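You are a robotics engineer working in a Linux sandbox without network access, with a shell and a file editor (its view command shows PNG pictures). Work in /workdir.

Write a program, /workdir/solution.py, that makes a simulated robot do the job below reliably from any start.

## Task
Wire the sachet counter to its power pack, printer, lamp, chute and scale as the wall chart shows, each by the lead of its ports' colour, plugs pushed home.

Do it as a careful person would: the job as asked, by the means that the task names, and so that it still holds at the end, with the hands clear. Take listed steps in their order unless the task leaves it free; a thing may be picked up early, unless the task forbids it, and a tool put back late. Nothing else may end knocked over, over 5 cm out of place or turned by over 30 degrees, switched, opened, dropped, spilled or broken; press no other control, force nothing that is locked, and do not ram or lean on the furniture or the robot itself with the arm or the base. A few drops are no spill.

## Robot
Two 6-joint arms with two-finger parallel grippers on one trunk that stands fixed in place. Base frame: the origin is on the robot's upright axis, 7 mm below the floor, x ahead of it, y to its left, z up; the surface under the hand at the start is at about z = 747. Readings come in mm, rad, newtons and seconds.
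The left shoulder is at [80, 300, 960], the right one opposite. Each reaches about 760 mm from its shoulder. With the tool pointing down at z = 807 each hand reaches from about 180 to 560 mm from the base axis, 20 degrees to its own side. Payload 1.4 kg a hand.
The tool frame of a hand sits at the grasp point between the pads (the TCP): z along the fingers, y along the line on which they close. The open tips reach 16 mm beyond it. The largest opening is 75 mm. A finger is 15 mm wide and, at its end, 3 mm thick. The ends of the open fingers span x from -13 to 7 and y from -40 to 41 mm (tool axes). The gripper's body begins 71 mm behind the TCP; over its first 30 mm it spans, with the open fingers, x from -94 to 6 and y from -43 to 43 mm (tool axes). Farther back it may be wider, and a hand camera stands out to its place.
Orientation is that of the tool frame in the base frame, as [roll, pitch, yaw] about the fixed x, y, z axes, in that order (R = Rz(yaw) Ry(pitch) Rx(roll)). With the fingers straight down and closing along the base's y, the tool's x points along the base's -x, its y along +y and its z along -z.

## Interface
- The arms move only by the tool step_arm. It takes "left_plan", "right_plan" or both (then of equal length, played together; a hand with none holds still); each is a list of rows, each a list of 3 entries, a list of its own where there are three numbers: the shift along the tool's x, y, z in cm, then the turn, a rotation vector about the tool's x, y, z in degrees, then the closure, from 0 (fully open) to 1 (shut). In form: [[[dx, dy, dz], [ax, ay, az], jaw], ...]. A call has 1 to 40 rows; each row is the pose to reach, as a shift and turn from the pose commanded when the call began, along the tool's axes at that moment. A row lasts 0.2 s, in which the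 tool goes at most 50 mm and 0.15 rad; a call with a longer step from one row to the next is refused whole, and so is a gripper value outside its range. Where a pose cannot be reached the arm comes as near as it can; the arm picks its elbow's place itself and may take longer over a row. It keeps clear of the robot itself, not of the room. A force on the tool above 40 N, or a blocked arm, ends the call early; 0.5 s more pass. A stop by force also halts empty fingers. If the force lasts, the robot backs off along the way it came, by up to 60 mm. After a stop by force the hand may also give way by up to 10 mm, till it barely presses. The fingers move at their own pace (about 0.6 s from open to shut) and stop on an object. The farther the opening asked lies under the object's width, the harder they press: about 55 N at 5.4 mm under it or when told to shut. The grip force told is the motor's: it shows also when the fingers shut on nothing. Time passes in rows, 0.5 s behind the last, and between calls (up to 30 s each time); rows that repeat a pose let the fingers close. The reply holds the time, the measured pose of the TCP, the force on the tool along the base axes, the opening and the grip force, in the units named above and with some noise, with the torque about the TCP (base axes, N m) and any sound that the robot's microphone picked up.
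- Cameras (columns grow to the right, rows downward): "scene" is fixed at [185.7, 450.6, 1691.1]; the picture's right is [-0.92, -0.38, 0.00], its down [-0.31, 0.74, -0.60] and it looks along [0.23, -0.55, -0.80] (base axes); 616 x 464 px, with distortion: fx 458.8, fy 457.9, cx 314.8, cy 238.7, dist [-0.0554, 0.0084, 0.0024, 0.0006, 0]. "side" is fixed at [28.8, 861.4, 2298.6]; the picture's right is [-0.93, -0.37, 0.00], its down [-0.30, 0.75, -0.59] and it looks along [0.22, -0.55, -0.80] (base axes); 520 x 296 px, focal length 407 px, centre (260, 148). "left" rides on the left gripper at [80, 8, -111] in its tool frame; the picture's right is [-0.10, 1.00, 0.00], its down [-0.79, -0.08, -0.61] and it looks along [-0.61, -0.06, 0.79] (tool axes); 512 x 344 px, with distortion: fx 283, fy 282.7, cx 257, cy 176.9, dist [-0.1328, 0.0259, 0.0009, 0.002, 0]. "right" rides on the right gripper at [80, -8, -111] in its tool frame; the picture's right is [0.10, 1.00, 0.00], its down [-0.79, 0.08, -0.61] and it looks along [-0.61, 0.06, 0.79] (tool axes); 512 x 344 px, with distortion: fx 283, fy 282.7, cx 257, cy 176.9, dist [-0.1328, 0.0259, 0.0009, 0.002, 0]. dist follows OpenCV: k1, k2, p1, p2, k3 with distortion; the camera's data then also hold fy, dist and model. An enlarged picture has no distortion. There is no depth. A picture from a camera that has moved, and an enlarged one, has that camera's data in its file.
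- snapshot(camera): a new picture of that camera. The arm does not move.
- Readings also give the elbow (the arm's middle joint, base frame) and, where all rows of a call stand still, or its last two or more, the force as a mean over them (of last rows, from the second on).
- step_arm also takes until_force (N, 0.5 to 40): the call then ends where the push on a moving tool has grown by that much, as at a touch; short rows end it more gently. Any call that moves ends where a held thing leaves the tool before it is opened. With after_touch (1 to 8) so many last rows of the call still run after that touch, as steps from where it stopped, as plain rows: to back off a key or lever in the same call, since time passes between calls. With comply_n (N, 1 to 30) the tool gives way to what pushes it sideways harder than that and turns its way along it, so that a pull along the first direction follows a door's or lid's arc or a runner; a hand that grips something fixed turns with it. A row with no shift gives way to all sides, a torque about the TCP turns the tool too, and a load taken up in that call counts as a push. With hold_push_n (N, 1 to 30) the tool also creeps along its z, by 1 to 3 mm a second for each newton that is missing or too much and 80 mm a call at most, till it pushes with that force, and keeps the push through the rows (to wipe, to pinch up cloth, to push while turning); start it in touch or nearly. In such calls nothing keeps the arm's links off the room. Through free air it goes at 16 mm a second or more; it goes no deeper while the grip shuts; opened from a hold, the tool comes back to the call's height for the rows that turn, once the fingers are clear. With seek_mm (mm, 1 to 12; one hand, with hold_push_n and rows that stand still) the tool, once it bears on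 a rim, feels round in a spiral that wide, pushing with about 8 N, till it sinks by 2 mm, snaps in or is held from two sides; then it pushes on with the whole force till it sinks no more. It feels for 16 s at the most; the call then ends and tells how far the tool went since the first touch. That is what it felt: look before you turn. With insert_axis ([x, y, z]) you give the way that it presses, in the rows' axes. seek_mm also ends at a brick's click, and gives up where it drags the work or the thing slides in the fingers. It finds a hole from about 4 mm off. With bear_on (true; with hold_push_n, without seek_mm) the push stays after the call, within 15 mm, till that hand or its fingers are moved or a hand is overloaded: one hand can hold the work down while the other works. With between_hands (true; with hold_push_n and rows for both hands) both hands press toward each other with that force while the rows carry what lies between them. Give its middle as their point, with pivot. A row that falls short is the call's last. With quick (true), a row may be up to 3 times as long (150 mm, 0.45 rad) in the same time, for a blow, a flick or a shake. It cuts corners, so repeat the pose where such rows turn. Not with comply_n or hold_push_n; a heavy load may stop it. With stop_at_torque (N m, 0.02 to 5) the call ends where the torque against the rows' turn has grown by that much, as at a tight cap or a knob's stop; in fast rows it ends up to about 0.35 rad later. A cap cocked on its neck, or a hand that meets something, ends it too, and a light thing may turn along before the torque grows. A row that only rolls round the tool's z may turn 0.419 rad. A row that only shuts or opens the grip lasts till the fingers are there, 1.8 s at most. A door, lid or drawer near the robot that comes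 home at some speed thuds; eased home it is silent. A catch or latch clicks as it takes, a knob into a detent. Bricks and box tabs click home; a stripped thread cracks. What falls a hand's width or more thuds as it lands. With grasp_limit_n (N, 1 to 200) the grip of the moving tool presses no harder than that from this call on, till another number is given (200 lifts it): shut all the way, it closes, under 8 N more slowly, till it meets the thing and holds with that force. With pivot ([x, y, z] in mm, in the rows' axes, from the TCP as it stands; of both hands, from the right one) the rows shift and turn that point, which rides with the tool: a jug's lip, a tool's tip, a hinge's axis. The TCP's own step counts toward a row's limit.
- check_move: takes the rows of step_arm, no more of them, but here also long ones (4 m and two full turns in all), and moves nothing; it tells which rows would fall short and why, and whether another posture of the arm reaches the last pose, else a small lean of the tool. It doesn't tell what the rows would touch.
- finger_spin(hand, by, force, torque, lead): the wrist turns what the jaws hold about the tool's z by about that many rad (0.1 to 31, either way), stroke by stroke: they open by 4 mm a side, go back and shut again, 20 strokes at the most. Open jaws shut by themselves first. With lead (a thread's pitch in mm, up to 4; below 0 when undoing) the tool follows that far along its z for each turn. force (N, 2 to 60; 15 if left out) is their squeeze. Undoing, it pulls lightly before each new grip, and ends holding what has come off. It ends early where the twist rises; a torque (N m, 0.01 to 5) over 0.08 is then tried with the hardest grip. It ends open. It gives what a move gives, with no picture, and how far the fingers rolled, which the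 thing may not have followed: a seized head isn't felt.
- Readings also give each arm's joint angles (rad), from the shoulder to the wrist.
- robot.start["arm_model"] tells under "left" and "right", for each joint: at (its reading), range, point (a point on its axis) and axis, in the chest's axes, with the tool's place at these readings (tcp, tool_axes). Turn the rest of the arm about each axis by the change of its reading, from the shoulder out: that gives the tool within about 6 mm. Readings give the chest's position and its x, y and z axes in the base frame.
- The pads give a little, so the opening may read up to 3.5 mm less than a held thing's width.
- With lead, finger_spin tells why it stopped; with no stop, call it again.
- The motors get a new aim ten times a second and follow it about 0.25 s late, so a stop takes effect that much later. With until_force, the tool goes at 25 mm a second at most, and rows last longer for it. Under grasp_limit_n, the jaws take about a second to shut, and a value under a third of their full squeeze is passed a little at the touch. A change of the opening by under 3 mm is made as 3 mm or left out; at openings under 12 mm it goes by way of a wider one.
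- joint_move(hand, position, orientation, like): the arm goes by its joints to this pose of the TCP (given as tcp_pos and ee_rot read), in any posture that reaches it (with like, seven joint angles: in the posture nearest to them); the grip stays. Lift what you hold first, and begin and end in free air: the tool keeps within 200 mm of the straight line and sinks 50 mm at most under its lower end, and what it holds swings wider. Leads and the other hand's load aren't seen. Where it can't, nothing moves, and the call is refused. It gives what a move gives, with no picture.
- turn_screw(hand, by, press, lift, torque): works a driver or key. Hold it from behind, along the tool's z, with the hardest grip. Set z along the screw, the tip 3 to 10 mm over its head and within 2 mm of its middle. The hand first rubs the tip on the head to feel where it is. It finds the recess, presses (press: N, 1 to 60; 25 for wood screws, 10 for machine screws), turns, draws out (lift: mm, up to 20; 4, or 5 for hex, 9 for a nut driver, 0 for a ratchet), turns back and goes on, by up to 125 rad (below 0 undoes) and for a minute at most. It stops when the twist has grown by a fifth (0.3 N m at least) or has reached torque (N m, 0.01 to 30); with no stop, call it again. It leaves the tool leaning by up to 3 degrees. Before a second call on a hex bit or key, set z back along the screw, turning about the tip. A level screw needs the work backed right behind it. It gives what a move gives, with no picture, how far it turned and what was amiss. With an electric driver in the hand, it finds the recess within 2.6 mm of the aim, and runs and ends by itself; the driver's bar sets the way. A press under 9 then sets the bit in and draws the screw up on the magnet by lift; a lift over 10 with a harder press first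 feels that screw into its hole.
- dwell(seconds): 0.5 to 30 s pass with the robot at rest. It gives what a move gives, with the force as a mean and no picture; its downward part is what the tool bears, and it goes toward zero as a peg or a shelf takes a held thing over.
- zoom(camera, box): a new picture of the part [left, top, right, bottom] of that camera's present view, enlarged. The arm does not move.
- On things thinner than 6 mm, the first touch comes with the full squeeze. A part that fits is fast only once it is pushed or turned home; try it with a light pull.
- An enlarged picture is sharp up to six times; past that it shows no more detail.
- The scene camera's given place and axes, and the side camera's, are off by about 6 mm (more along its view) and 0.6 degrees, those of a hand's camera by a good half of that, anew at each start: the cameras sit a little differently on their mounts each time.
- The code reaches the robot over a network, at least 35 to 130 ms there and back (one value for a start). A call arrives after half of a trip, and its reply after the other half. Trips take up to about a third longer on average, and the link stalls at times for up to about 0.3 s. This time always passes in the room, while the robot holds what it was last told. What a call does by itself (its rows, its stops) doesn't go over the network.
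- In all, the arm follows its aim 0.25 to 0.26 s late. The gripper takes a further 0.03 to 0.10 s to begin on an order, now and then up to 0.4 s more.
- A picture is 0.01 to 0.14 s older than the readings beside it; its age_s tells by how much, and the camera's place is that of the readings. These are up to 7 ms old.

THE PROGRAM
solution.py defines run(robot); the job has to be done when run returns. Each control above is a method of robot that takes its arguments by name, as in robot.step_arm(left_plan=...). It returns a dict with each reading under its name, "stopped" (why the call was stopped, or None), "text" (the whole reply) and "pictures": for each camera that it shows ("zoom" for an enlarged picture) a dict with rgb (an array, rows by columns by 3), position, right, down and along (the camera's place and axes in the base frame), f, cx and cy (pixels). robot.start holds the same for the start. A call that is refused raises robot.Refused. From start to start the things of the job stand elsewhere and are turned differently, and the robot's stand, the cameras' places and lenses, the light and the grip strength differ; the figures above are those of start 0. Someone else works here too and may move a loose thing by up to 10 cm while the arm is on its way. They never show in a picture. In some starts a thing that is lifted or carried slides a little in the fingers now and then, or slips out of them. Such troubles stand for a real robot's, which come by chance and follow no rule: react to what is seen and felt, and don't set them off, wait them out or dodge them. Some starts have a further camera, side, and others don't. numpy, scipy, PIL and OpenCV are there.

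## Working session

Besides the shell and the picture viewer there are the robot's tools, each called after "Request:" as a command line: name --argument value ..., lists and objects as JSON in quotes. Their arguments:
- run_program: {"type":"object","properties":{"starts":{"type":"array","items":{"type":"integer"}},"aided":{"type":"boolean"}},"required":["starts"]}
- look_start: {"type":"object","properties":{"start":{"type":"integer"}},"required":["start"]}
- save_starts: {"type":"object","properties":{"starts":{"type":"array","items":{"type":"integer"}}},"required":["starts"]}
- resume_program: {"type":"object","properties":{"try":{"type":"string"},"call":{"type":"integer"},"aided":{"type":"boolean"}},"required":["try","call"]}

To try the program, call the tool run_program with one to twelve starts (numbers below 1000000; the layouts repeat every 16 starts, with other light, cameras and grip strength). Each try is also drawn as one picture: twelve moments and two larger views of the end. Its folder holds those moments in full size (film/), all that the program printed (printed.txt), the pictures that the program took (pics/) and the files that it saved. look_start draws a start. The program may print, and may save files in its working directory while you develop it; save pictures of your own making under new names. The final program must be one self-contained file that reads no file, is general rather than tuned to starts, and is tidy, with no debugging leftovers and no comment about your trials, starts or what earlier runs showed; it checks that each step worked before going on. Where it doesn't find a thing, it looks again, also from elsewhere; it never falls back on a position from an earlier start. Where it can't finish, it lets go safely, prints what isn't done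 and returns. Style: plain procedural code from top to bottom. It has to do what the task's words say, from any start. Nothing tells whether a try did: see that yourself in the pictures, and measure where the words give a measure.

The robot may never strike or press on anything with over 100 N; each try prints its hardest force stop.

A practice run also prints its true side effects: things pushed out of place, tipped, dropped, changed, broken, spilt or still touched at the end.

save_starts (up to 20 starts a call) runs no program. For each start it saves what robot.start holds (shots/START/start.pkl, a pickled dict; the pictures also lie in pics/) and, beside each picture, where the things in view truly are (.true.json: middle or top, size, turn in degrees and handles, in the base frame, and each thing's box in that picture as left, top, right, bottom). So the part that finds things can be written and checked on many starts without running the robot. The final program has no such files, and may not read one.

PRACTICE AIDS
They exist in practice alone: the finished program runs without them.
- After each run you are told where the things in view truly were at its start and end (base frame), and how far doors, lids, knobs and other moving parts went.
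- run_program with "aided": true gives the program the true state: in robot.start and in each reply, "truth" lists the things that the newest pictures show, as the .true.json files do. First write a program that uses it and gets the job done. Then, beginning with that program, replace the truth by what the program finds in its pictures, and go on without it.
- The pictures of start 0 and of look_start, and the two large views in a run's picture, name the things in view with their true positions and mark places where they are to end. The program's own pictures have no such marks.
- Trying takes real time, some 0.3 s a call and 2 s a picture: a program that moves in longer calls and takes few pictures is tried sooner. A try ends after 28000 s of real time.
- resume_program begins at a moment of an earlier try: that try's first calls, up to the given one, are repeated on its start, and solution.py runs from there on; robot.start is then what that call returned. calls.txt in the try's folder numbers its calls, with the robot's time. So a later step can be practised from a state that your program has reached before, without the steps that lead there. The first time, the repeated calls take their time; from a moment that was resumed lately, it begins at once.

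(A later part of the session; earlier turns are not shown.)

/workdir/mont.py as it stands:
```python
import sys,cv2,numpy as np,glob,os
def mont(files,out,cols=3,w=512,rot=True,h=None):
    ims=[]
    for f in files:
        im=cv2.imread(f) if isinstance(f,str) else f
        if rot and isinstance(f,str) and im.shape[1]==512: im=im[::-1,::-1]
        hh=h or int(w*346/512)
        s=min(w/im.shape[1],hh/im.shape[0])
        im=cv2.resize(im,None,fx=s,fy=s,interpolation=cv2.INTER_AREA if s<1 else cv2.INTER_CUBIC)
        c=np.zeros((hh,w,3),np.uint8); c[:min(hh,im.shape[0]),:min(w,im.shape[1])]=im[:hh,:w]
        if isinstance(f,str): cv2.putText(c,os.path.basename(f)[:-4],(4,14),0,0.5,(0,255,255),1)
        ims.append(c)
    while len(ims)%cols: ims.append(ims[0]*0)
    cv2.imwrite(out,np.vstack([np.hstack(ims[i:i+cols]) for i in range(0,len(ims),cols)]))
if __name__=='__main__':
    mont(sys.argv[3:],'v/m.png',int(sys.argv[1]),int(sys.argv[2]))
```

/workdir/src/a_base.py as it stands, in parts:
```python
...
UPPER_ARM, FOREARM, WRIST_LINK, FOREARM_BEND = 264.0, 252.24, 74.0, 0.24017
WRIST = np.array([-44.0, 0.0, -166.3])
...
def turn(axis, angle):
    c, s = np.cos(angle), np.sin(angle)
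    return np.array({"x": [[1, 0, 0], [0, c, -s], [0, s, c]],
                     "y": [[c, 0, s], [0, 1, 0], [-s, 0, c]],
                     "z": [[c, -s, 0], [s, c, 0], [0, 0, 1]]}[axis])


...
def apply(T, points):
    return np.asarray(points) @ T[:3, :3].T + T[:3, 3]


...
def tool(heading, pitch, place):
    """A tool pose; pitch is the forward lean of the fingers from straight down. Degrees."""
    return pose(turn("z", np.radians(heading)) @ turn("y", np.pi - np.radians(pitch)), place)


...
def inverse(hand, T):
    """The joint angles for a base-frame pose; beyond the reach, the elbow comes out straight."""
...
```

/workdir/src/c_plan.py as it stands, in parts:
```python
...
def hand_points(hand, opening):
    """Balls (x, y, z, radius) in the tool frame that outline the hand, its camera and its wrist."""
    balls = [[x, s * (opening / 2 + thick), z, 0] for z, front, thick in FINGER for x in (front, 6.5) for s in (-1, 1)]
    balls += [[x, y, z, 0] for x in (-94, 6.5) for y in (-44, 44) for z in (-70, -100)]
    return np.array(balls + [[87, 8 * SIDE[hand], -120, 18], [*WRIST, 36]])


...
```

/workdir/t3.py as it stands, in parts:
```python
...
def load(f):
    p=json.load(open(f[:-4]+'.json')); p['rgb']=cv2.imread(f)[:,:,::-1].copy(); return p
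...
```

```bash
cd /workdir; for s in 0 5 10; do echo == $s; cat runs/008_start$s/log.txt | cut -c1-220; done
```

```text
== 0
[10.1|8] mount left [-0.   -0.    0.01 -1.94 -7.16  1.86] 2.92
[12.6|10] learn left 5 0.0 [-0.06  0.01  0.01 -0.09 -0.1  -0.06]
[12.6|10] port black [  0.  297.6   0. ] 0.95
[12.6|10] port white [  0.   194.95  -0.04] 0.98
[15.6|12] learn left 5 6.1 [ 0.16  0.59  0.07  5.68  2.5  -0.68]
[15.6|12] port yellow [   0.   -170.2     0.06] 0.97
[15.6|12] port red [   0.   -257.31    0.18] 0.97
[17.4|14] learn left 6 2.7 [ 0.1   0.12 -0.29 -0.98 -1.66 -0.25]
[19.9|16] learn left 8 2.7 [-0.17 -0.03  0.1   1.64 -1.56  0.53]
[22.3|18] learn left 5 1.6 [ 0.04 -0.19  0.08  0.76  0.35  0.36]
[24.8|20] learn left 6 1.7 [-0.03 -0.03 -0.02  0.9  -0.45 -0.  ]
[27.3|22] learn left 8 4.2 [ 0.08 -0.01  0.28  0.19 -0.49  0.39]
[29.9|24] learn left 6 4.3 [-0.19 -0.04 -0.08  0.38 -0.26  0.78]
[31.8|26] learn left 4 2.0 [-0.11 -0.08 -0.    0.53 -0.33  0.65]
[34.4|28] learn left 3 2.7 [-0.09 -0.14 -0.12  0.18 -0.46  0.49]
[38.1|30] learn left 7 1.8 [ 0.03 -0.16  0.14  0.05 -0.27  0.1 ]
[40.4|32] learn left 4 1.2 [-0.11 -0.09  0.01  0.04  0.05  0.46]
[47.9|37] mount right [-0.    0.    0.    4.23 -0.04  2.58] 0.87
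[50.4|39] learn right 8 0.6 [ 0.25  0.13  0.04  0.79 -0.98 -0.38]
[52.8|41] learn right 8 2.9 [ 0.1   0.35  0.03 -0.47  0.08 -3.57]
[54.5|43] learn right 6 6.5 [ 0.15  0.18  0.39 -3.36  0.98 -1.44]
[57.1|45] learn right 5 12.5 [ 0.08 -0.72  0.33  1.38 -0.53 -1.45]
[59.6|47] learn right 6 7.8 [ 0.13  0.23  0.03  1.69  1.52 -0.19]
[62.2|49] learn right 7 11.9 [ 0.06 -0.44 -0.36  0.52 -1.13  0.56]
[64.8|51] learn right 6 5.5 [ 0.13 -0.18 -0.05  0.87  0.37  0.29]
[64.8|51] port blue [   0.   -376.22    0.07] 0.98
[66.1|52]    >> ["right hand out of reach, approached as far as the arm can: row 2 (row 2: the arm would meet the robot's body; short by 8.0 mm and 0.017 rad)"]
== 5
[10.4|8] mount left [ 0.   -0.   -0.   -1.2  -0.39 -0.19] 0.65
[12.9|10] learn left 5 0.0 [ 0.02 -0.01 -0.   -0.01 -0.03  0.03]
[12.9|10] port black [  0.   297.2   -0.06] 0.96
[12.9|10] port white [  0.   194.71  -0.13] 0.98
[12.9|10] port yellow [   0.   -170.08    0.03] 0.97
[15.7|12] learn left 6 4.4 [ 0.04  0.41  0.08  5.99  3.19 -1.61]
[15.7|12] port red [   0.   -257.57    0.14] 0.98
[17.4|14] learn left 6 2.3 [ 0.1   0.1  -0.33 -1.6  -1.51 -0.45]
[20.0|16] learn left 5 2.0 [-0.07 -0.27 -0.03  0.18 -0.35  0.46]
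[22.5|18] learn left 6 0.6 [ 0.01 -0.04  0.02  0.06 -0.49  0.39]
[25.1|20] learn left 8 4.7 [ 0.25  0.02  0.3  -0.35 -0.67  0.2 ]
[27.6|22] learn left 6 5.7 [-0.28  0.01 -0.07  0.25 -0.5   1.16]
[29.4|24] learn left 4 2.5 [-0.12 -0.14  0.02  0.33 -0.33  1.02]
[31.9|26] learn left 3 4.4 [-0.21 -0.15 -0.04  0.25 -0.37  0.94]
[35.6|28] learn left 6 2.0 [ 0.07 -0.19  0.14 -0.05 -0.53 -0.04]
[37.9|30] learn left 4 2.5 [-0.18 -0.07 -0.01  0.1  -0.15  0.61]
[45.4|35] mount right [-0.    0.    0.    3.18  0.83 -1.8 ] 1.12
[47.9|37] learn right 8 0.5 [ 0.03  0.    0.14  1.03 -0.84 -0.19]
[50.4|39] learn right 8 2.6 [-0.13  0.08 -0.13  2.12 -0.7  -0.74]
[52.2|41] learn right 6 3.1 [ 0.    0.18  0.41 -0.87  1.29  0.35]
[54.7|43] learn right 4 2.8 [-0.04 -0.35  0.06  0.02  0.53  0.49]
[57.2|45] learn right 6 3.6 [ 0.15  0.22  0.16 -0.22  0.63 -0.1 ]
[59.8|47] learn right 7 1.9 [ 0.07  0.09 -0.16 -0.43 -0.18 -0.41]
[62.3|49] learn right 6 3.4 [ 0.21  0.04  0.07 -0.21  0.37  0.41]
[62.3|49] port blue [   0.   -374.98    0.05] 0.98
[64.0|51] learn right 5 2.6 [ 0.18 -0.   -0.03  0.21  0.53  0.46]
[66.7|53] learn right 4 3.8 [ 0.19 -0.19  0.05  0.22  0.28  0.57]
[70.4|55] learn right 7 1.9 [ 0.12 -0.08 -0.13 -0.23 -0.46  0.19]
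[72.7|57] learn right 5 2.8 [ 0.18  0.03  0.07 -0.26  0.34  0.32]
[76.2|58] cal [  -0.11  494.33  -34.75  773.    100.     50.     -0.    -50.   -100.    297.73  194.92 -170.06 -257.06 -375.08] [ 0.84  1.14  0.1  -2.02 -0.76 -2.15  0.05  0.17 -0.03  0.1 ] [-0.37  0.97  0.49  0.03  1.1 
[76.2|58] room 52.62 [-0.12 -0.    1.89  1.27  1.58 -0.07]
[77.9|60] [[array([-196.29,  238.23,  -25.  ,   82.44,   90.  ]), array([-243.58, -189.77,  -25.  ,  -87.56,   90.  ])], [array([-95.27, 190.76, -25.  ,  89.44,  90.  ]), array([ -95.96, -241.03,  -25.  ,  -90.56,   90. 
[77.9|60] room 41.97 [-0.11  0.3   1.53  1.33  1.58 -0.05]
[79.5|62] [[array([-196.29,  238.23,  -25.  ,   82.44,   90.  ]), array([-243.58, -189.77,  -25.  ,  -87.56,   90.  ])], [array([-95.27, 190.76, -25.  ,  89.44,  90.  ]), array([ -95.96, -241.03,  -25.  ,  -90.56,   90. 
[79.5|62] room 36.24 [0.48 0.38 1.42 1.35 1.58 0.27]
[82.3|64] [[array([-196.29,  238.23,  -25.  ,   82.44,   90.  ]), array([-243.58, -189.77,  -25.  ,  -87.56,   90.  ])], [array([-95.27, 190.76, -25.  ,  89.44,  90.  ]), array([ -95.96, -241.03,  -25.  ,  -90.56,   90. 
[82.3|64] room 47.92 [0.57 0.19 1.67 1.3  1.58 0.36]
[83.8|66] [[array([-196.29,  238.23,  -25.  ,   82.44,   90.  ]), array([-243.58, -189.77,  -25.  ,  -87.56,   90.  ])], [array([-95.27, 190.76, -25.  ,  89.44,  90.  ]), array([ -95.96, -241.03,  -25.  ,  -90.56,   90. 
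[87.0|67] room 59.75 [-0.1   0.    1.88  1.24  1.55 -0.08]
[88.8|69] [[array([-196.29,  238.23,  -25.  ,   82.44,   90.  ]), array([-243.58, -189.77,  -25.  ,  -87.56,   90.  ])], [array([-95.27, 190.76, -25.  ,  89.44,  90.  ]), array([ -95.96, -241.03,  -25.  ,  -90.56,   90. 
[88.8|69] room 59.64 [-0.06  0.02  1.86  1.24  1.55 -0.04]
[89.8|71] [[array([-196.29,  238.23,  -25.  ,   82.44,   90.  ]), array([-243.58, -189.77,  -25.  ,  -87.56,   90.  ])], [array([-95.27, 190.76, -25.  ,  89.44,  90.  ]), array([ -95.96, -241.03,  -25.  ,  -90.56,   90. 
[89.8|71] room 49.17 [0.57 0.3  1.52 1.29 1.55 0.32]
[92.8|73] [[array([-196.29,  238.23,  -25.  ,   82.44,   90.  ]), array([-243.58, -189.77,  -25.  ,  -87.56,   90.  ])], [array([-95.27, 190.76, -25.  ,  89.44,  90.  ]), array([ -95.96, -241.03,  -25.  ,  -90.56,   90. 
[92.8|73] room 55.05 [0.59 0.2  1.66 1.26 1.55 0.35]
[94.0|75] [[array([-196.29,  238.23,  -25.  ,   82.44,   90.  ]), array([-243.58, -189.77,  -25.  ,  -87.56,   90.  ])], [array([-95.27, 190.76, -25.  ,  89.44,  90.  ]), array([ -95.96, -241.03,  -25.  ,  -90.56,   90. 
[97.5|76] self-collision probe
[97.5|76] 0 50 300 760 left hand would fall short: row 8, 9, 10, 11, 12, 13, 14, 15, 16, 17, 18, 19, 20, 21, 22, 23, 24 (row 8: joint 3 at its end (1 is at the shoulder); short by 8.0 mm and 0.0 rad; no clear posture rea
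[97.5|76] [67, 57, 47, 37, 27, 17, 7, 7, 7, 8, 8, 8, 8, 0, -9, -19, -29, -32, -31, -31, -31, -31, -31, -49]
[97.5|76] 0 50 150 790 left hand would fall short: row 7, 8, 9, 10, 11, 12, 13, 14, 15, 16, 17, 18, 19, 20, 21, 22, 23, 24 (row 7: the arm would meet the robot's body; short by 4.0 mm and 0.0 rad; no clear posture reache
[97.5|76] [79, 70, 61, 52, 43, 43, 38, 28, 21, 21, 21, 18, 8, -1, -5, -5, -5, -5, -5, -8, -9, -9, -8, -10]
[97.5|76] 0 0 150 760 left hand would fall short: row 23, 24 (row 23: the arm would meet the robot's body; short by 11.0 mm and 0.0 rad; no clear posture reaches the last pose from here)
[97.5|76] [-4, 5, 15, 25, 35, 46, 56, 66, 76, 69, 59, 49, 39, 29, 19, 9, 0, -10, -20, -30, -40, -40, -40, -39]
[97.5|76] -90 50 100 760 left hand would fall short: row 19, 20, 21, 22, 23, 24 (row 19: the arm would meet the robot's body; short by 5.0 mm and 0.0 rad; no clear posture reaches the last pose from here)
[97.5|76] [46, 57, 67, 77, 88, 98, 108, 111, 112, 102, 92, 81, 70, 60, 49, 38, 28, 20, 19, 18, 15, 5, -4, -14]
[97.5|76] -90 0 100 760 left hand would fall short: row 19, 20, 21, 22, 23, 24 (row 19: the arm would meet the robot's body; short by 8.0 mm and 0.0 rad; no clear posture reaches the last pose from here)
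[97.5|76] [36, 46, 57, 67, 78, 89, 99, 110, 121, 125, 115, 105, 95, 85, 75, 65, 55, 45, 35, 24, 14, 4, -5, -15]
[97.5|76] 0 20 300 830 left hand would fall short: row 15, 16, 17, 18, 19, 20, 21, 22, 23, 24 (row 15: the arm would meet the robot's body; short by 9.0 mm and 0.0 rad; no clear posture reaches the last pose from here)
[97.5|76] [67, 70, 80, 90, 88, 78, 68, 58, 48, 38, 28, 18, 8, -1, -6, -6, -6, -6, -6, -5, -5, -5, -5, -5]
[97.5|76] 0 50 300 850 left hand would fall short: row 7, 8, 9, 10, 11, 12, 13, 14, 15, 16, 17, 18, 19, 20, 21, 22, 23, 24 (row 7: the arm would meet the robot's body; short by 5.0 mm and 0.0 rad; no clear posture reache
[97.5|76] [90, 93, 83, 73, 63, 53, 43, 33, 23, 13, 3, -6, -16, -26, -36, -40, -40, -40, -41, -41, -41, -41, -42, -39]
[97.5|76] 70 0 300 760 left hand would fall short: row 19, 20, 21, 22, 23, 24 (row 19: the arm would meet the robot's body; short by 5.0 mm and 0.0 rad; no clear posture reaches the last pose from here)
[97.5|76] [40, 50, 60, 70, 78, 78, 78, 79, 82, 92, 102, 96, 86, 76, 66, 56, 46, 36, 26, 16, 6, -3, -13, -23]
[97.5|76] -140 0 100 760 left hand would fall short: row 14, 15, 16, 17, 18, 19, 20, 21, 22, 23, 24 (row 14: the arm would meet the robot's body; short by 10.0 mm and 0.0 rad; no clear posture reaches the last pose from 
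[97.5|76] [41, 51, 61, 71, 81, 91, 101, 92, 82, 72, 62, 52, 42, 31, 21, 11, 1, -8, -17, -17, -17, -17, -17, -18]
== 10
[11.1|8] mount left [-0.    0.    0.   -0.88  0.66  1.54] 0.73
[13.6|10] learn left 5 0.0 [ 0.01 -0.02 -0.01  0.    0.02 -0.03]
[13.6|10] port white [  0.   194.99  -0.1 ] 0.98
[13.6|10] port yellow [   0.   -170.      0.01] 0.96
[13.6|10] port red [   0.   -257.19   -0.06] 0.96
[15.9|12] learn left 7 0.6 [ 0.06  0.08 -0.15 -1.67 -0.94 -0.  ]
[17.7|14] learn left 7 1.0 [ 0.03  0.1  -0.17  0.2   0.45 -0.22]
[20.6|16] learn left 7 3.0 [-0.27  0.15  0.25  1.19  0.1   0.35]
[22.8|18] learn left 4 2.0 [-0.06 -0.16  0.04  0.89  0.16  0.49]
[25.5|20] learn left 6 3.4 [-0.2   0.04 -0.03  0.86 -0.87  0.81]
[28.4|22] learn left 8 5.2 [-0.07 -0.12  0.3  -0.22 -1.03 -0.22]
[31.1|24] learn left 5 3.9 [-0.25 -0.02 -0.08  0.27 -0.46  0.87]
[31.1|24] port black [  0.   297.84   0.12] 0.93
[32.9|26] learn left 4 3.2 [-0.23  0.05  0.09  0.51 -0.03  0.54]
[35.5|28] learn left 3 1.4 [-0.13 -0.08 -0.01  0.2  -0.11  0.49]
[39.5|30] learn left 6 1.6 [ 0.01 -0.17  0.13 -0.02 -0.21 -0.27]
[41.9|32] learn left 4 2.1 [-0.16  0.    0.09  0.16  0.2   0.2 ]
[49.5|37] mount right [ 0.   -0.   -0.   -4.16  4.74  3.64] 1.73
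[52.0|39] learn right 7 0.5 [ 0.16  0.16  0.09  0.76 -0.91 -0.08]
[52.0|39] port blue [   0.   -375.45    0.05] 0.98
[55.9|41] learn right 7 6.8 [-0.28  0.66 -0.2   3.91 -3.97 -3.41]
[57.6|43] learn right 5 2.9 [-0.    0.13  0.43 -2.2   1.53 -0.04]
[60.2|45] learn right 5 7.5 [ 0.37 -0.25 -0.02  0.96 -0.05  0.8 ]
[62.8|47] learn right 6 8.7 [0.06 0.2  0.12 2.14 1.68 0.03]
[65.4|49] learn right 6 4.2 [-0.31  0.05 -0.18  0.29 -0.13  0.12]
[67.9|51] learn right 7 5.1 [ 0.17 -0.11  0.01  0.82  0.39  0.07]
[69.7|53] learn right 5 8.2 [ 0.21 -0.16  0.02  1.15  0.83  0.6 ]
[72.3|55] learn right 4 8.1 [ 0.31 -0.2  -0.05  0.67  0.15  0.81]
[76.0|57] learn right 6 3.8 [-0.06 -0.27 -0.09  0.26 -0.77  0.21]
[78.4|59] learn right 5 2.1 [ 0.12 -0.08  0.05  0.01  0.45  0.13]
[82.5|60] cal [  -0.05  507.1    83.4   764.73  100.     50.      0.    -50.   -100.    297.77  194.89 -170.12 -257.31 -375.72] [-0.05  0.37  0.47 -0.27  0.42  0.62 -0.12 -0.01 -0.16  0.1 ] [-1.03  1.26 -0.3   0.38 -2.67
[82.5|60] room 58.74 [-0.11  0.01  1.88  1.24  1.56 -0.12]
[84.3|62] [[array([-207.65,  153.68,  -27.73,   78.08,   90.  ]), array([-163.94, -249.55,  -26.73,  -48.92,   89.  ])], [array([-33.25, 129.48, -27.73, 111.08,  90.  ]), array([ -32.13, -297.04,  -27.73,  -77.92,   90. 
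[84.3|62] room 51.49 [-0.09  0.26  1.6   1.28  1.56 -0.1 ]
[86.0|64] [[array([-207.65,  153.68,  -27.73,   78.08,   90.  ]), array([-163.94, -249.55,  -26.73,  -48.92,   89.  ])], [array([-33.25, 129.48, -27.73, 111.08,  90.  ]), array([ -32.13, -297.04,  -27.73,  -77.92,   90. 
[86.0|64] room 42.89 [0.5  0.39 1.43 1.32 1.56 0.23]
[88.9|66] [[array([-207.65,  153.68,  -27.73,   78.08,   90.  ]), array([-163.94, -249.55,  -26.73,  -48.92,   89.  ])], [array([-33.25, 129.48, -27.73, 111.08,  90.  ]), array([ -32.13, -297.04,  -27.73,  -77.92,   90. 
[88.9|66] room 54.03 [0.59 0.21 1.66 1.26 1.56 0.31]
[90.4|68] [[array([-207.65,  153.68,  -27.73,   78.08,   90.  ]), array([-163.94, -249.55,  -26.73,  -48.92,   89.  ])], [array([-33.25, 129.48, -27.73, 111.08,  90.  ]), array([ -32.13, -297.04,  -27.73,  -77.92,   90. 
[93.9|69] room 60.99 [-0.09 -0.    1.89  1.23  1.62 -0.08]
[95.7|71] [[array([-207.65,  153.68,  -27.73,   78.08,   90.  ]), array([-163.94, -249.55,  -26.73,  -48.92,   89.  ])], [array([-33.25, 129.48, -27.73, 111.08,  90.  ]), array([ -32.13, -297.04,  -27.73,  -77.92,   90. 
[95.7|71] room 59.31 [-0.07  0.11  1.77  1.24  1.62 -0.06]
[97.0|73] [[array([-207.65,  153.68,  -27.73,   78.08,   90.  ]), array([-163.94, -249.55,  -26.73,  -48.92,   89.  ])], [array([-33.25, 129.48, -27.73, 111.08,  90.  ]), array([ -32.13, -297.04,  -27.73,  -77.92,   90. 
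[97.0|73] room 48.17 [0.55 0.33 1.49 1.29 1.62 0.3 ]
[99.9|75] [[array([-207.65,  153.68,  -27.73,   78.08,   90.  ]), array([-163.94, -249.55,  -26.73,  -48.92,   89.  ])], [array([-33.25, 129.48, -27.73, 111.08,  90.  ]), array([ -32.13, -297.04,  -27.73,  -77.92,   90. 
[99.9|75] room 56.29 [0.61 0.19 1.67 1.25 1.62 0.35]
[101.2|77] [[array([-207.65,  153.68,  -27.73,   78.08,   90.  ]), array([-163.94, -249.55,  -26.73,  -48.92,   89.  ])], [array([-33.25, 129.48, -27.73, 111.08,  90.  ]), array([ -32.13, -297.04,  -27.73,  -77.92,   90.
[104.7|78] self-collision probe
[104.7|78] 0 50 300 760 left hand would fall short: row 8, 9, 10, 11, 12, 13, 14, 15, 16, 17, 18, 19, 20, 21, 22, 23, 24 (row 8: joint 3 at its end (1 is at the shoulder); short by 8.0 mm and 0.0 rad; no clear posture re
[104.7|78] [64, 54, 44, 34, 24, 14, 7, 7, 7, 7, 8, 8, 8, -1, -9, -18, -28, -33, -33, -33, -33, -33, -33, -52]
[104.7|78] 0 50 150 790 left hand would fall short: row 7, 8, 9, 10, 11, 12, 13, 14, 15, 16, 17, 18, 19, 20, 21, 22, 23, 24 (row 7: the arm would meet the robot's body; short by 4.0 mm and 0.0 rad; no clear posture reach
[104.7|78] [79, 70, 61, 52, 43, 43, 37, 27, 21, 21, 21, 18, 8, -1, -5, -5, -5, -5, -5, -6, -9, -9, -9, -9]
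[104.7|78] 0 0 150 760 left hand would fall short: row 23, 24 (row 23: the arm would meet the robot's body; short by 11.0 mm and 0.0 rad; no clear posture reaches the last pose from here)
[104.7|78] [-6, 3, 14, 24, 34, 44, 55, 65, 75, 68, 58, 48, 38, 28, 18, 8, -1, -11, -21, -31, -37, -37, -37, -37]
[104.7|78] -90 50 100 760 left hand would fall short: row 19, 20, 21, 22, 23, 24 (row 19: the arm would meet the robot's body; short by 6.0 mm and 0.0 rad; no clear posture reaches the last pose from here)
[104.7|78] [42, 53, 63, 73, 84, 94, 105, 115, 112, 101, 90, 80, 69, 58, 48, 37, 27, 20, 19, 19, 18, 10, 0, -9]
[104.7|78] -90 0 100 760 left hand would fall short: row 19, 20, 21, 22, 23, 24 (row 19: the arm would meet the robot's body; short by 9.0 mm and 0.0 rad; no clear posture reaches the last pose from here)
[104.7|78] [39, 49, 60, 71, 81, 92, 103, 113, 124, 129, 119, 109, 99, 89, 79, 69, 59, 49, 39, 29, 19, 9, 0, -9]
[104.7|78] 0 20 300 830 left hand would fall short: row 15, 16, 17, 18, 19, 20, 21, 22, 23, 24 (row 15: the arm would meet the robot's body; short by 9.0 mm and 0.0 rad; no clear posture reaches the last pose from here)
[104.7|78] [61, 71, 81, 91, 81, 71, 61, 51, 41, 31, 22, 12, 2, -4, -4, -4, -4, -4, -4, -4, -4, -4, -4, -4]
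[104.7|78] 0 50 300 850 left hand would fall short: row 7, 8, 9, 10, 11, 12, 13, 14, 15, 16, 17, 18, 19, 20, 21, 22, 23, 24 (row 7: the arm would meet the robot's body; short by 5.0 mm and 0.0 rad; no clear posture reach
[104.7|78] [95, 86, 76, 66, 56, 46, 36, 26, 16, 6, -3, -13, -22, -32, -38, -38, -38, -38, -38, -38, -39, -39, -39, -38]
[104.7|78] 70 0 300 760 left hand would fall short: row 19, 20, 21, 22, 23, 24 (row 19: the arm would meet the robot's body; short by 6.0 mm and 0.0 rad; no clear posture reaches the last pose from here)
[104.7|78] [30, 40, 50, 60, 70, 80, 89, 89, 89, 89, 91, 98, 88, 78, 68, 58, 48, 38, 28, 18, 8, -1, -11, -21]
[104.7|78] -140 0 100 760 left hand would fall short: row 14, 15, 16, 17, 18, 19, 20, 21, 22, 23, 24 (row 14: the arm would meet the robot's body; short by 10.0 mm and 0.0 rad; no clear posture reaches the last pose from
[104.7|78] [43, 53, 63, 73, 83, 93, 103, 93, 83, 73, 63, 53, 43, 33, 23, 13, 3, -5, -15, -19, -19, -19, -19, -19]
```

```bash
cd /workdir; export OMP_NUM_THREADS=1 OPENBLAS_NUM_THREADS=1; cat > t12.py <<'E'
exec(open('src/a_base.py').read()); exec(open('src/c_plan.py').read())
np.set_printoptions(precision=2,suppress=True,linewidth=200)
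for hd,pi,y,z,x in [(0,50,300,760,318),(0,50,150,790,324),(0,0,150,760,171),(-90,50,100,760,205),(-90,0,100,760,208),(0,20,300,830,249),(0,50,300,850,325),(70,0,300,760,205),(-140,0,100,760,260)]:
    T=tool(hd,pi,[x,y,z]); q=inverse('left',T)
    link = turn("z", -q[0]) @ turn("y", q[1] + q[2] + q[3])
    motors = apply(T, WRIST) + np.array([[-62, 0, 0], [0, 0, -WRIST_LINK]]) @ link.T
    b=hand_points('left',22); P=apply(T,b[:,:3]); i=np.argmin(P[:,0]-b[:,3])
    print(hd,pi,y,z,x,'q',q,'J5',apply(T,WRIST),'mot',motors[0],'J4',motors[1],'r4',round(np.hypot(*(motors[1,:2]-[60,300]))),'rm',round(np.hypot(*(motors[0,:2]-[60,300]))),'\n     cam',P[-2],'near',P[i],b[i])
E
python3 t12.py; python3 - <<'E'
import pickle,numpy as np
np.set_printoptions(precision=2,suppress=True,linewidth=200)
f=open('/workdir/runs/008_start0/replies.pkl','rb'); L=[]
try:
    while True: L.append(pickle.load(f))
except EOFError: pass
for n,aim,r in L[-2:]: print(n,aim['right'],r['right_tcp_pos'],r['right_ee_rot'],r['right_joint angles'])
E
ls runs/008_start5 runs/008_start5/film
```

```text
0 50 300 760 318 q [-0.    0.44  3.06 -1.24  1.57 -0.  ] J5 [218.89 300.   900.6 ] mot [258.74 300.   948.1 ] J4 [162.2  300.   948.17] r4 102 rm 199 
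     cam [170.15 308.   770.49] near [170.15 308.   770.49] [  87.    8. -120.   18.]
0 50 150 790 324 q [ 0.74  0.21  2.77 -0.56  2.11  0.53] J5 [224.89 150.   930.6 ] mot [259.29 118.7  971.6 ] J4 [188.69 182.93 986.11] r4 174 rm 269 
     cam [176.15 158.   800.49] near [176.15 158.   800.49] [  87.    8. -120.   18.]
0 0 150 760 171 q [0.77 0.25 2.59 0.31 1.57 0.77] J5 [215.  150.  926.3] mot [259.55 106.88 926.3 ] J4 [ 215.   150.  1000.3] r4 216 rm 278 
     cam [ 84. 158. 880.] near [ 84. 158. 880.] [  87.    8. -120.   18.]
-90 50 100 760 205 q [ 0.61  0.31  2.93 -0.7   0.89 -0.75] J5 [205.   199.11 900.6 ] mot [247.07 169.84 935.49] J4 [170.82 222.89 961.78] r4 135 rm 228 
     cam [213.   247.85 770.49] near [161.   93.2 877. ] [-94. -44. -70.   0.]
-90 0 100 760 208 q [ 1.03  0.43  2.29  0.42  1.57 -0.55] J5 [208.   56.  926.3] mot [240.15   2.99 926.3 ] J4 [ 208.    56.  1000.3] r4 285 rm 347 
     cam [216. 187. 880.] near [164.   6. 830.] [-94. -44. -70.   0.]
0 20 300 830 249 q [-0.   -0.31  2.71  0.39  1.57 -0.  ] J5 [ 233.47  300.   1001.32] mot [ 291.73  300.   1022.53] J4 [ 208.16  300.   1070.86] r4 148 rm 232 
     cam [126.2  308.   913.01] near [126.2  308.   913.01] [  87.    8. -120.   18.]
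0 50 300 850 325 q [-0.   -0.39  2.92 -0.26  1.57 -0.  ] J5 [225.89 300.   990.6 ] mot [ 265.74  300.   1038.1 ] J4 [ 169.2   300.   1038.17] r4 109 rm 206 
     cam [177.15 308.   860.49] near [177.15 308.   860.49] [  87.    8. -120.   18.]
70 0 300 760 205 q [-0.25  0.1   2.79  0.25  1.57  0.97] J5 [220.05 341.35 926.3 ] mot [280.08 356.85 926.3 ] J4 [ 220.05  341.35 1000.3 ] r4 165 rm 227 
     cam [167.73 220.98 880.  ] near [167.73 220.98 880.  ] [  87.    8. -120.   18.]
-140 0 100 760 260 q [ 0.94  0.43  2.3   0.41  1.57 -1.5 ] J5 [226.29  71.72 926.3 ] mot [262.8  21.6 926.3] J4 [ 226.29   71.72 1000.3 ] r4 282 rm 344 
     cam [331.79 149.79 880.  ] near [159.71  73.28 830.  ] [-94. -44. -70.   0.]
50 [ 0.44 -0.31  2.76 -0.06  1.55 -0.04] [295.5, -229.9, 858.9] [-3.1, 0.758, 2.969] [0.529, -0.365, 0.0, 2.745, 0.159, 2.066, 0.56]
52 [ 0.53 -0.38  2.74  0.17  2.08  0.57] [314.1, -249.3, 851.4] [-3.11, 0.806, 2.941] [0.414, -0.319, 0.0, 2.793, -0.023, 2.028, 0.461]
runs/008_start5:
calls.txt
film
film.png
log.txt
pics
printed.txt
replies.pkl
shots.pkl
solution.py

runs/008_start5/film:
00_0s.png
01_6s.png
02_20s.png
03_25s.png
04_38s.png
05_44s.png
06_57s.png
07_62s.png
08_76s.png
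09_82s.png
10_94s.png
11_98s.png
```

```bash
cd /workdir; python3 mont.py 2 760 runs/008_start5/film/00_0s.png runs/008_start5/film/03_25s.png runs/008_start10/film/09*.png runs/008_start0/film/11*.png
```

```text
(no output)
```

View /workdir/v/m.png

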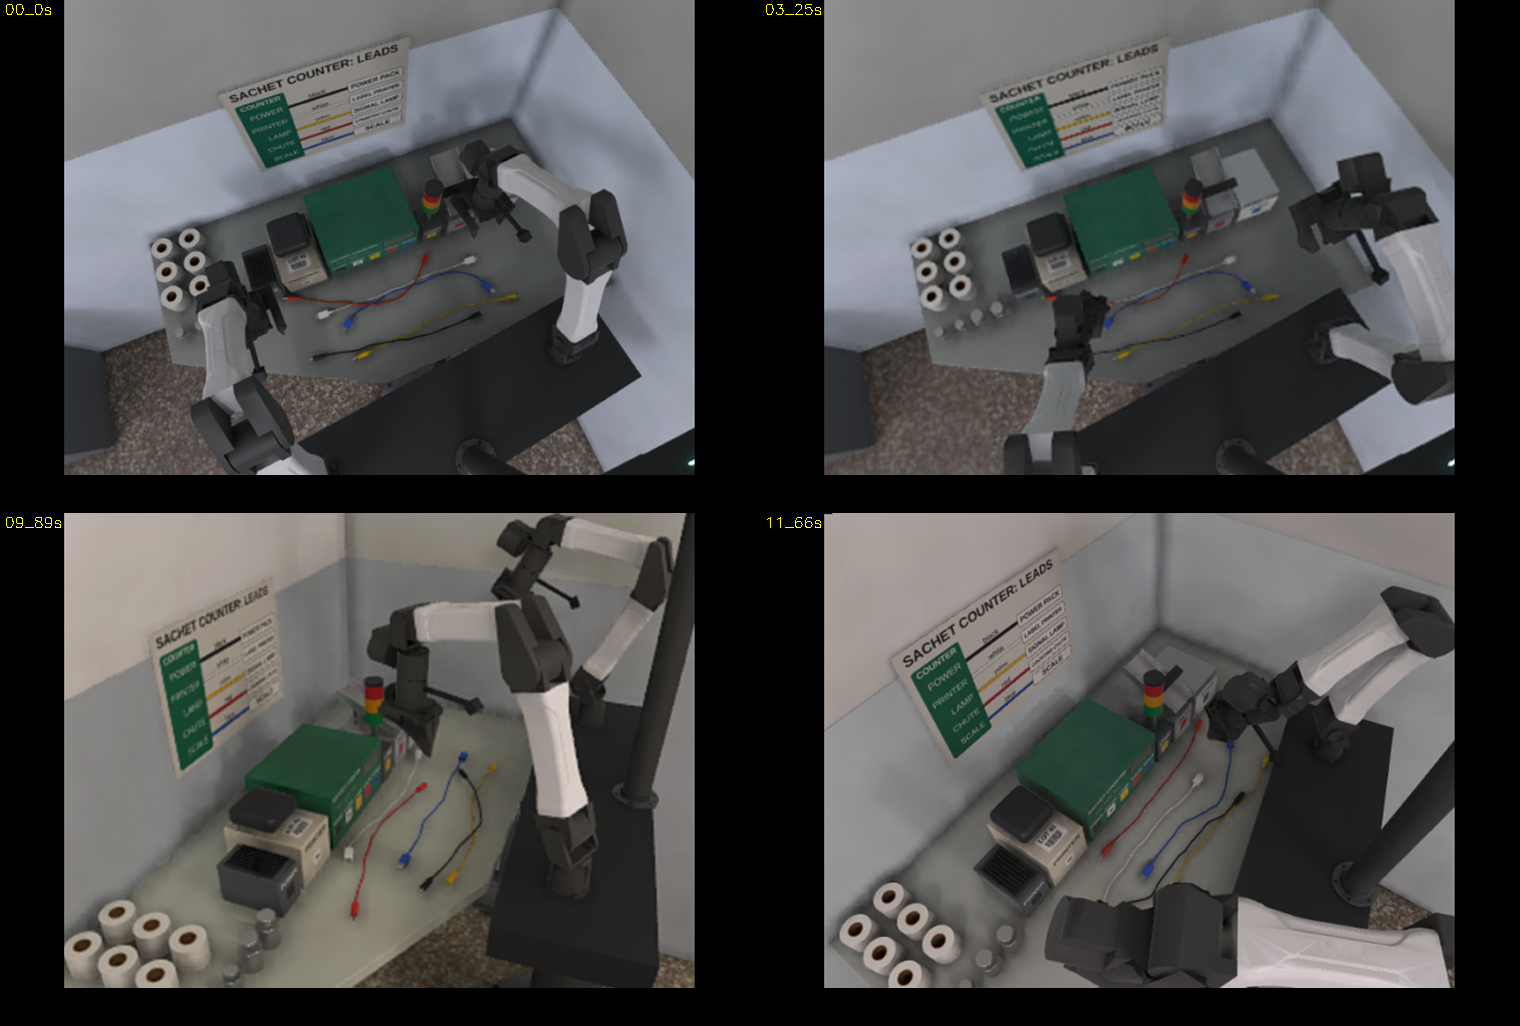

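```bash
cd /workdir; ls runs/008_start5/pics | tail -9; python3 mont.py 3 512 runs/008_start5/pics/0{60,62,64,71,73,75}_zoom.png runs/008_start10/pics/0{64,66,73}_zoom.png
```

```text
079_zoom.png
083_zoom.json
083_zoom.png
085_zoom.json
085_zoom.png
087_zoom.json
087_zoom.png
090_zoom.json
090_zoom.png[ WARN:0@0.007] global loadsave.cpp:275 findDecoder imread_('runs/008_start5/pics/060_zoom.png'): can't open/read file: check file path/integrity
Traceback (most recent call last):
  File "/workdir/mont.py", line 16, in <module>
    mont(sys.argv[3:],'v/m.png',int(sys.argv[1]),int(sys.argv[2]))
    ~~~~^^^^^^^^^^^^^^^^^^^^^^^^^^^^^^^^^^^^^^^^^^^^^^^^^^^^^^^^^^
  File "/workdir/mont.py", line 6, in mont
    if rot and isinstance(f,str) and im.shape[1]==512: im=im[::-1,::-1]
                                     ^^^^^^^^
AttributeError: 'NoneType' object has no attribute 'shape'
```

View /workdir/v/m.png

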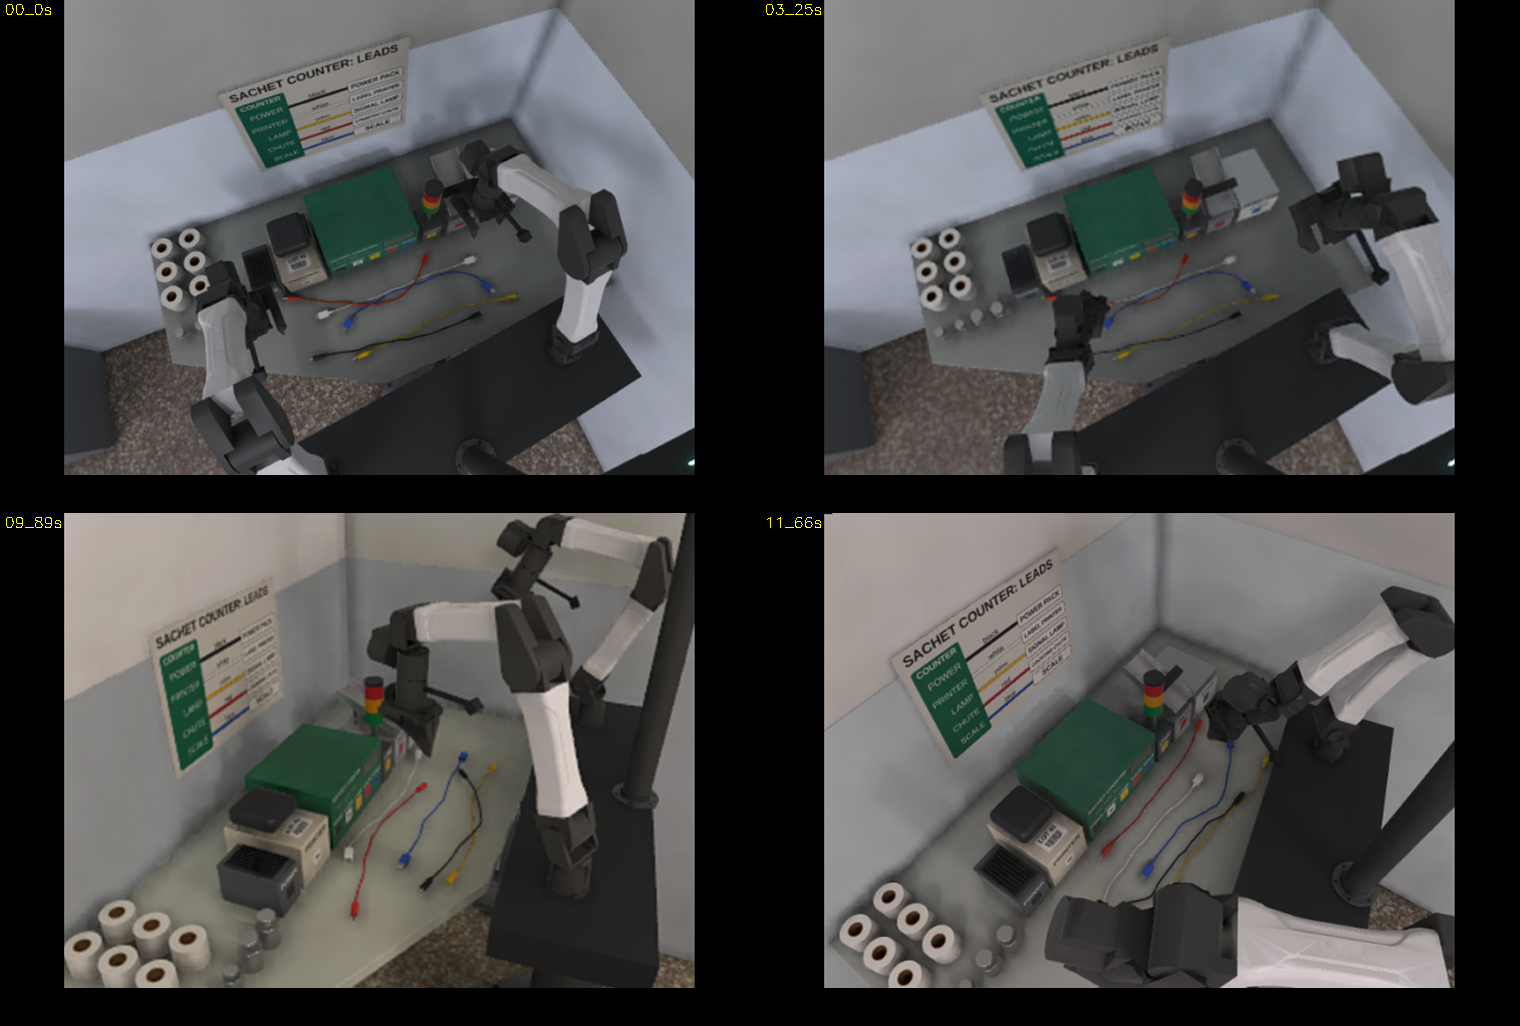

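```bash
cd /workdir; python3 mont.py 3 512 $(ls runs/008_start5/pics/*zoom.png | tail -8 | sed -n '1p;2p;3p;5p;7p;8p') $(ls runs/008_start10/pics/*zoom.png | tail -8 | sed -n '3p;4p;7p'); sed -n 1,14p runs/008_start5/calls.txt | cut -c1-150
```

```text
1 2.8 s step_arm
2 3.5 s joint_move
3 6.3 s step_arm
4 7.1 s joint_move
5 8.8 s step_arm
6 8.9 s zoom
7 10.4 s step_arm
8 10.5 s zoom
9 12.9 s step_arm
10 13.0 s zoom
11 15.7 s step_arm
12 15.8 s zoom
13 17.4 s step_arm
14 17.5 s zoom
```

View /workdir/v/m.png

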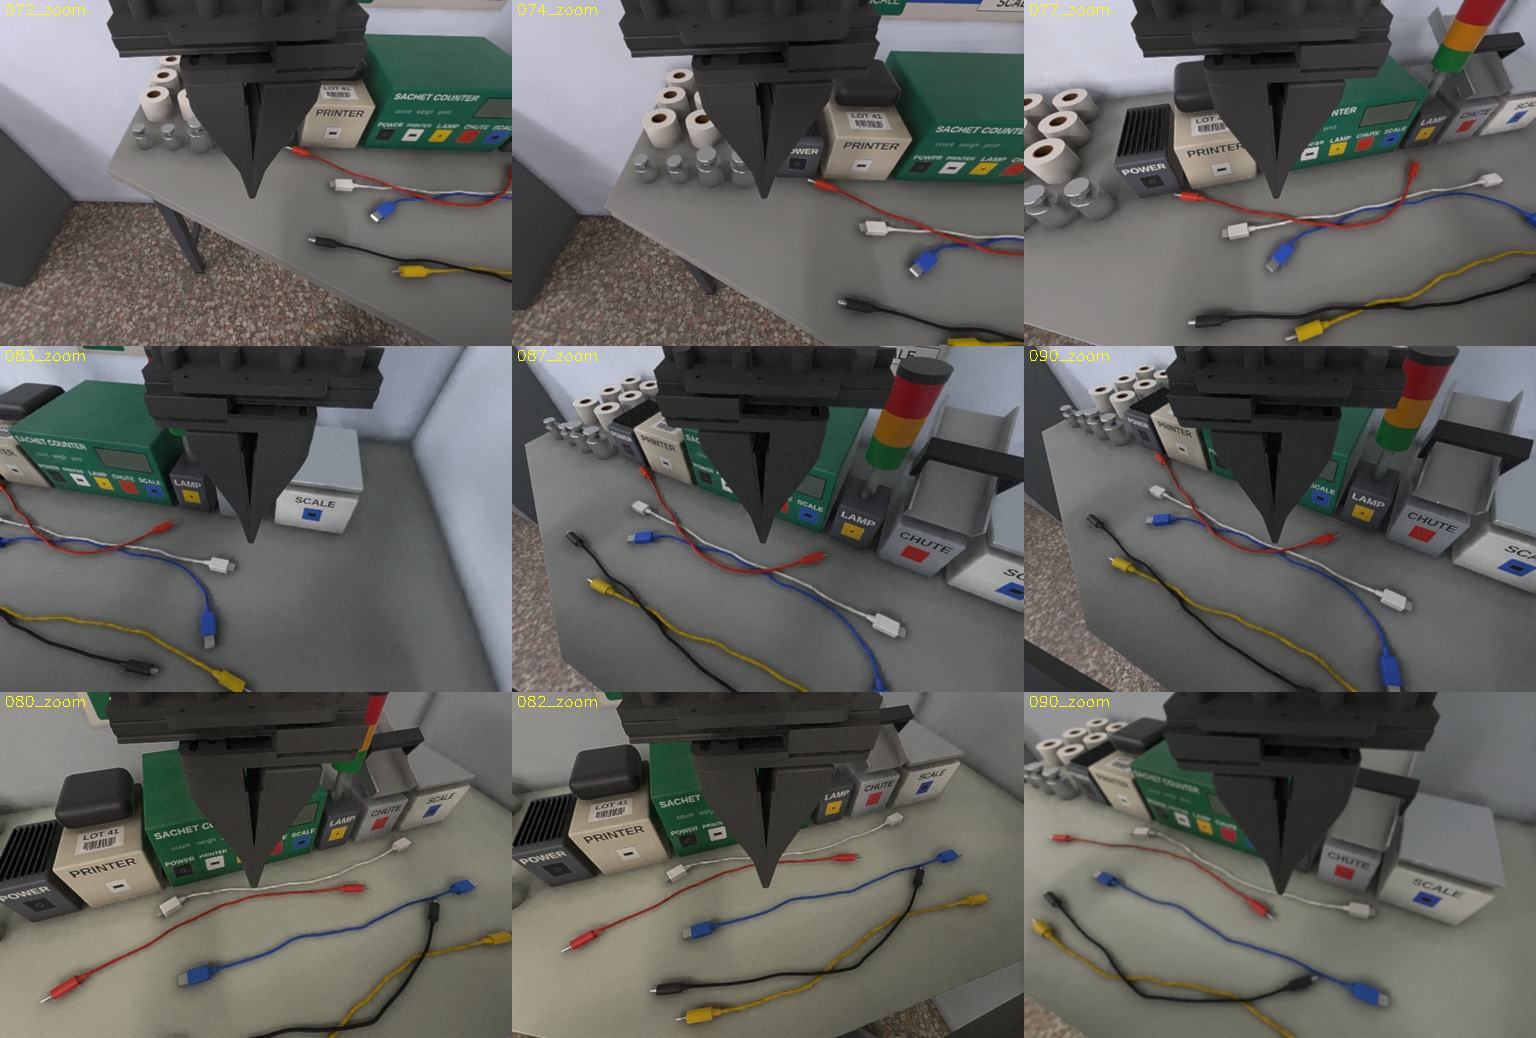

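```bash
cd /workdir; python3 - <<'E'
import cv2,numpy as np
from mont import mont
ims=[]
for s in list(range(16))+list(range(100,116)):
    im=cv2.imread(f'shots/{s}/pics/000_right.png')[::-1,::-1][130:344,0:330].copy()
    cv2.putText(im,str(s),(4,14),0,0.5,(0,255,255),1); ims.append(im)
mont(ims,'v/m.png',6,260)
E
```

```text
(no output)
```

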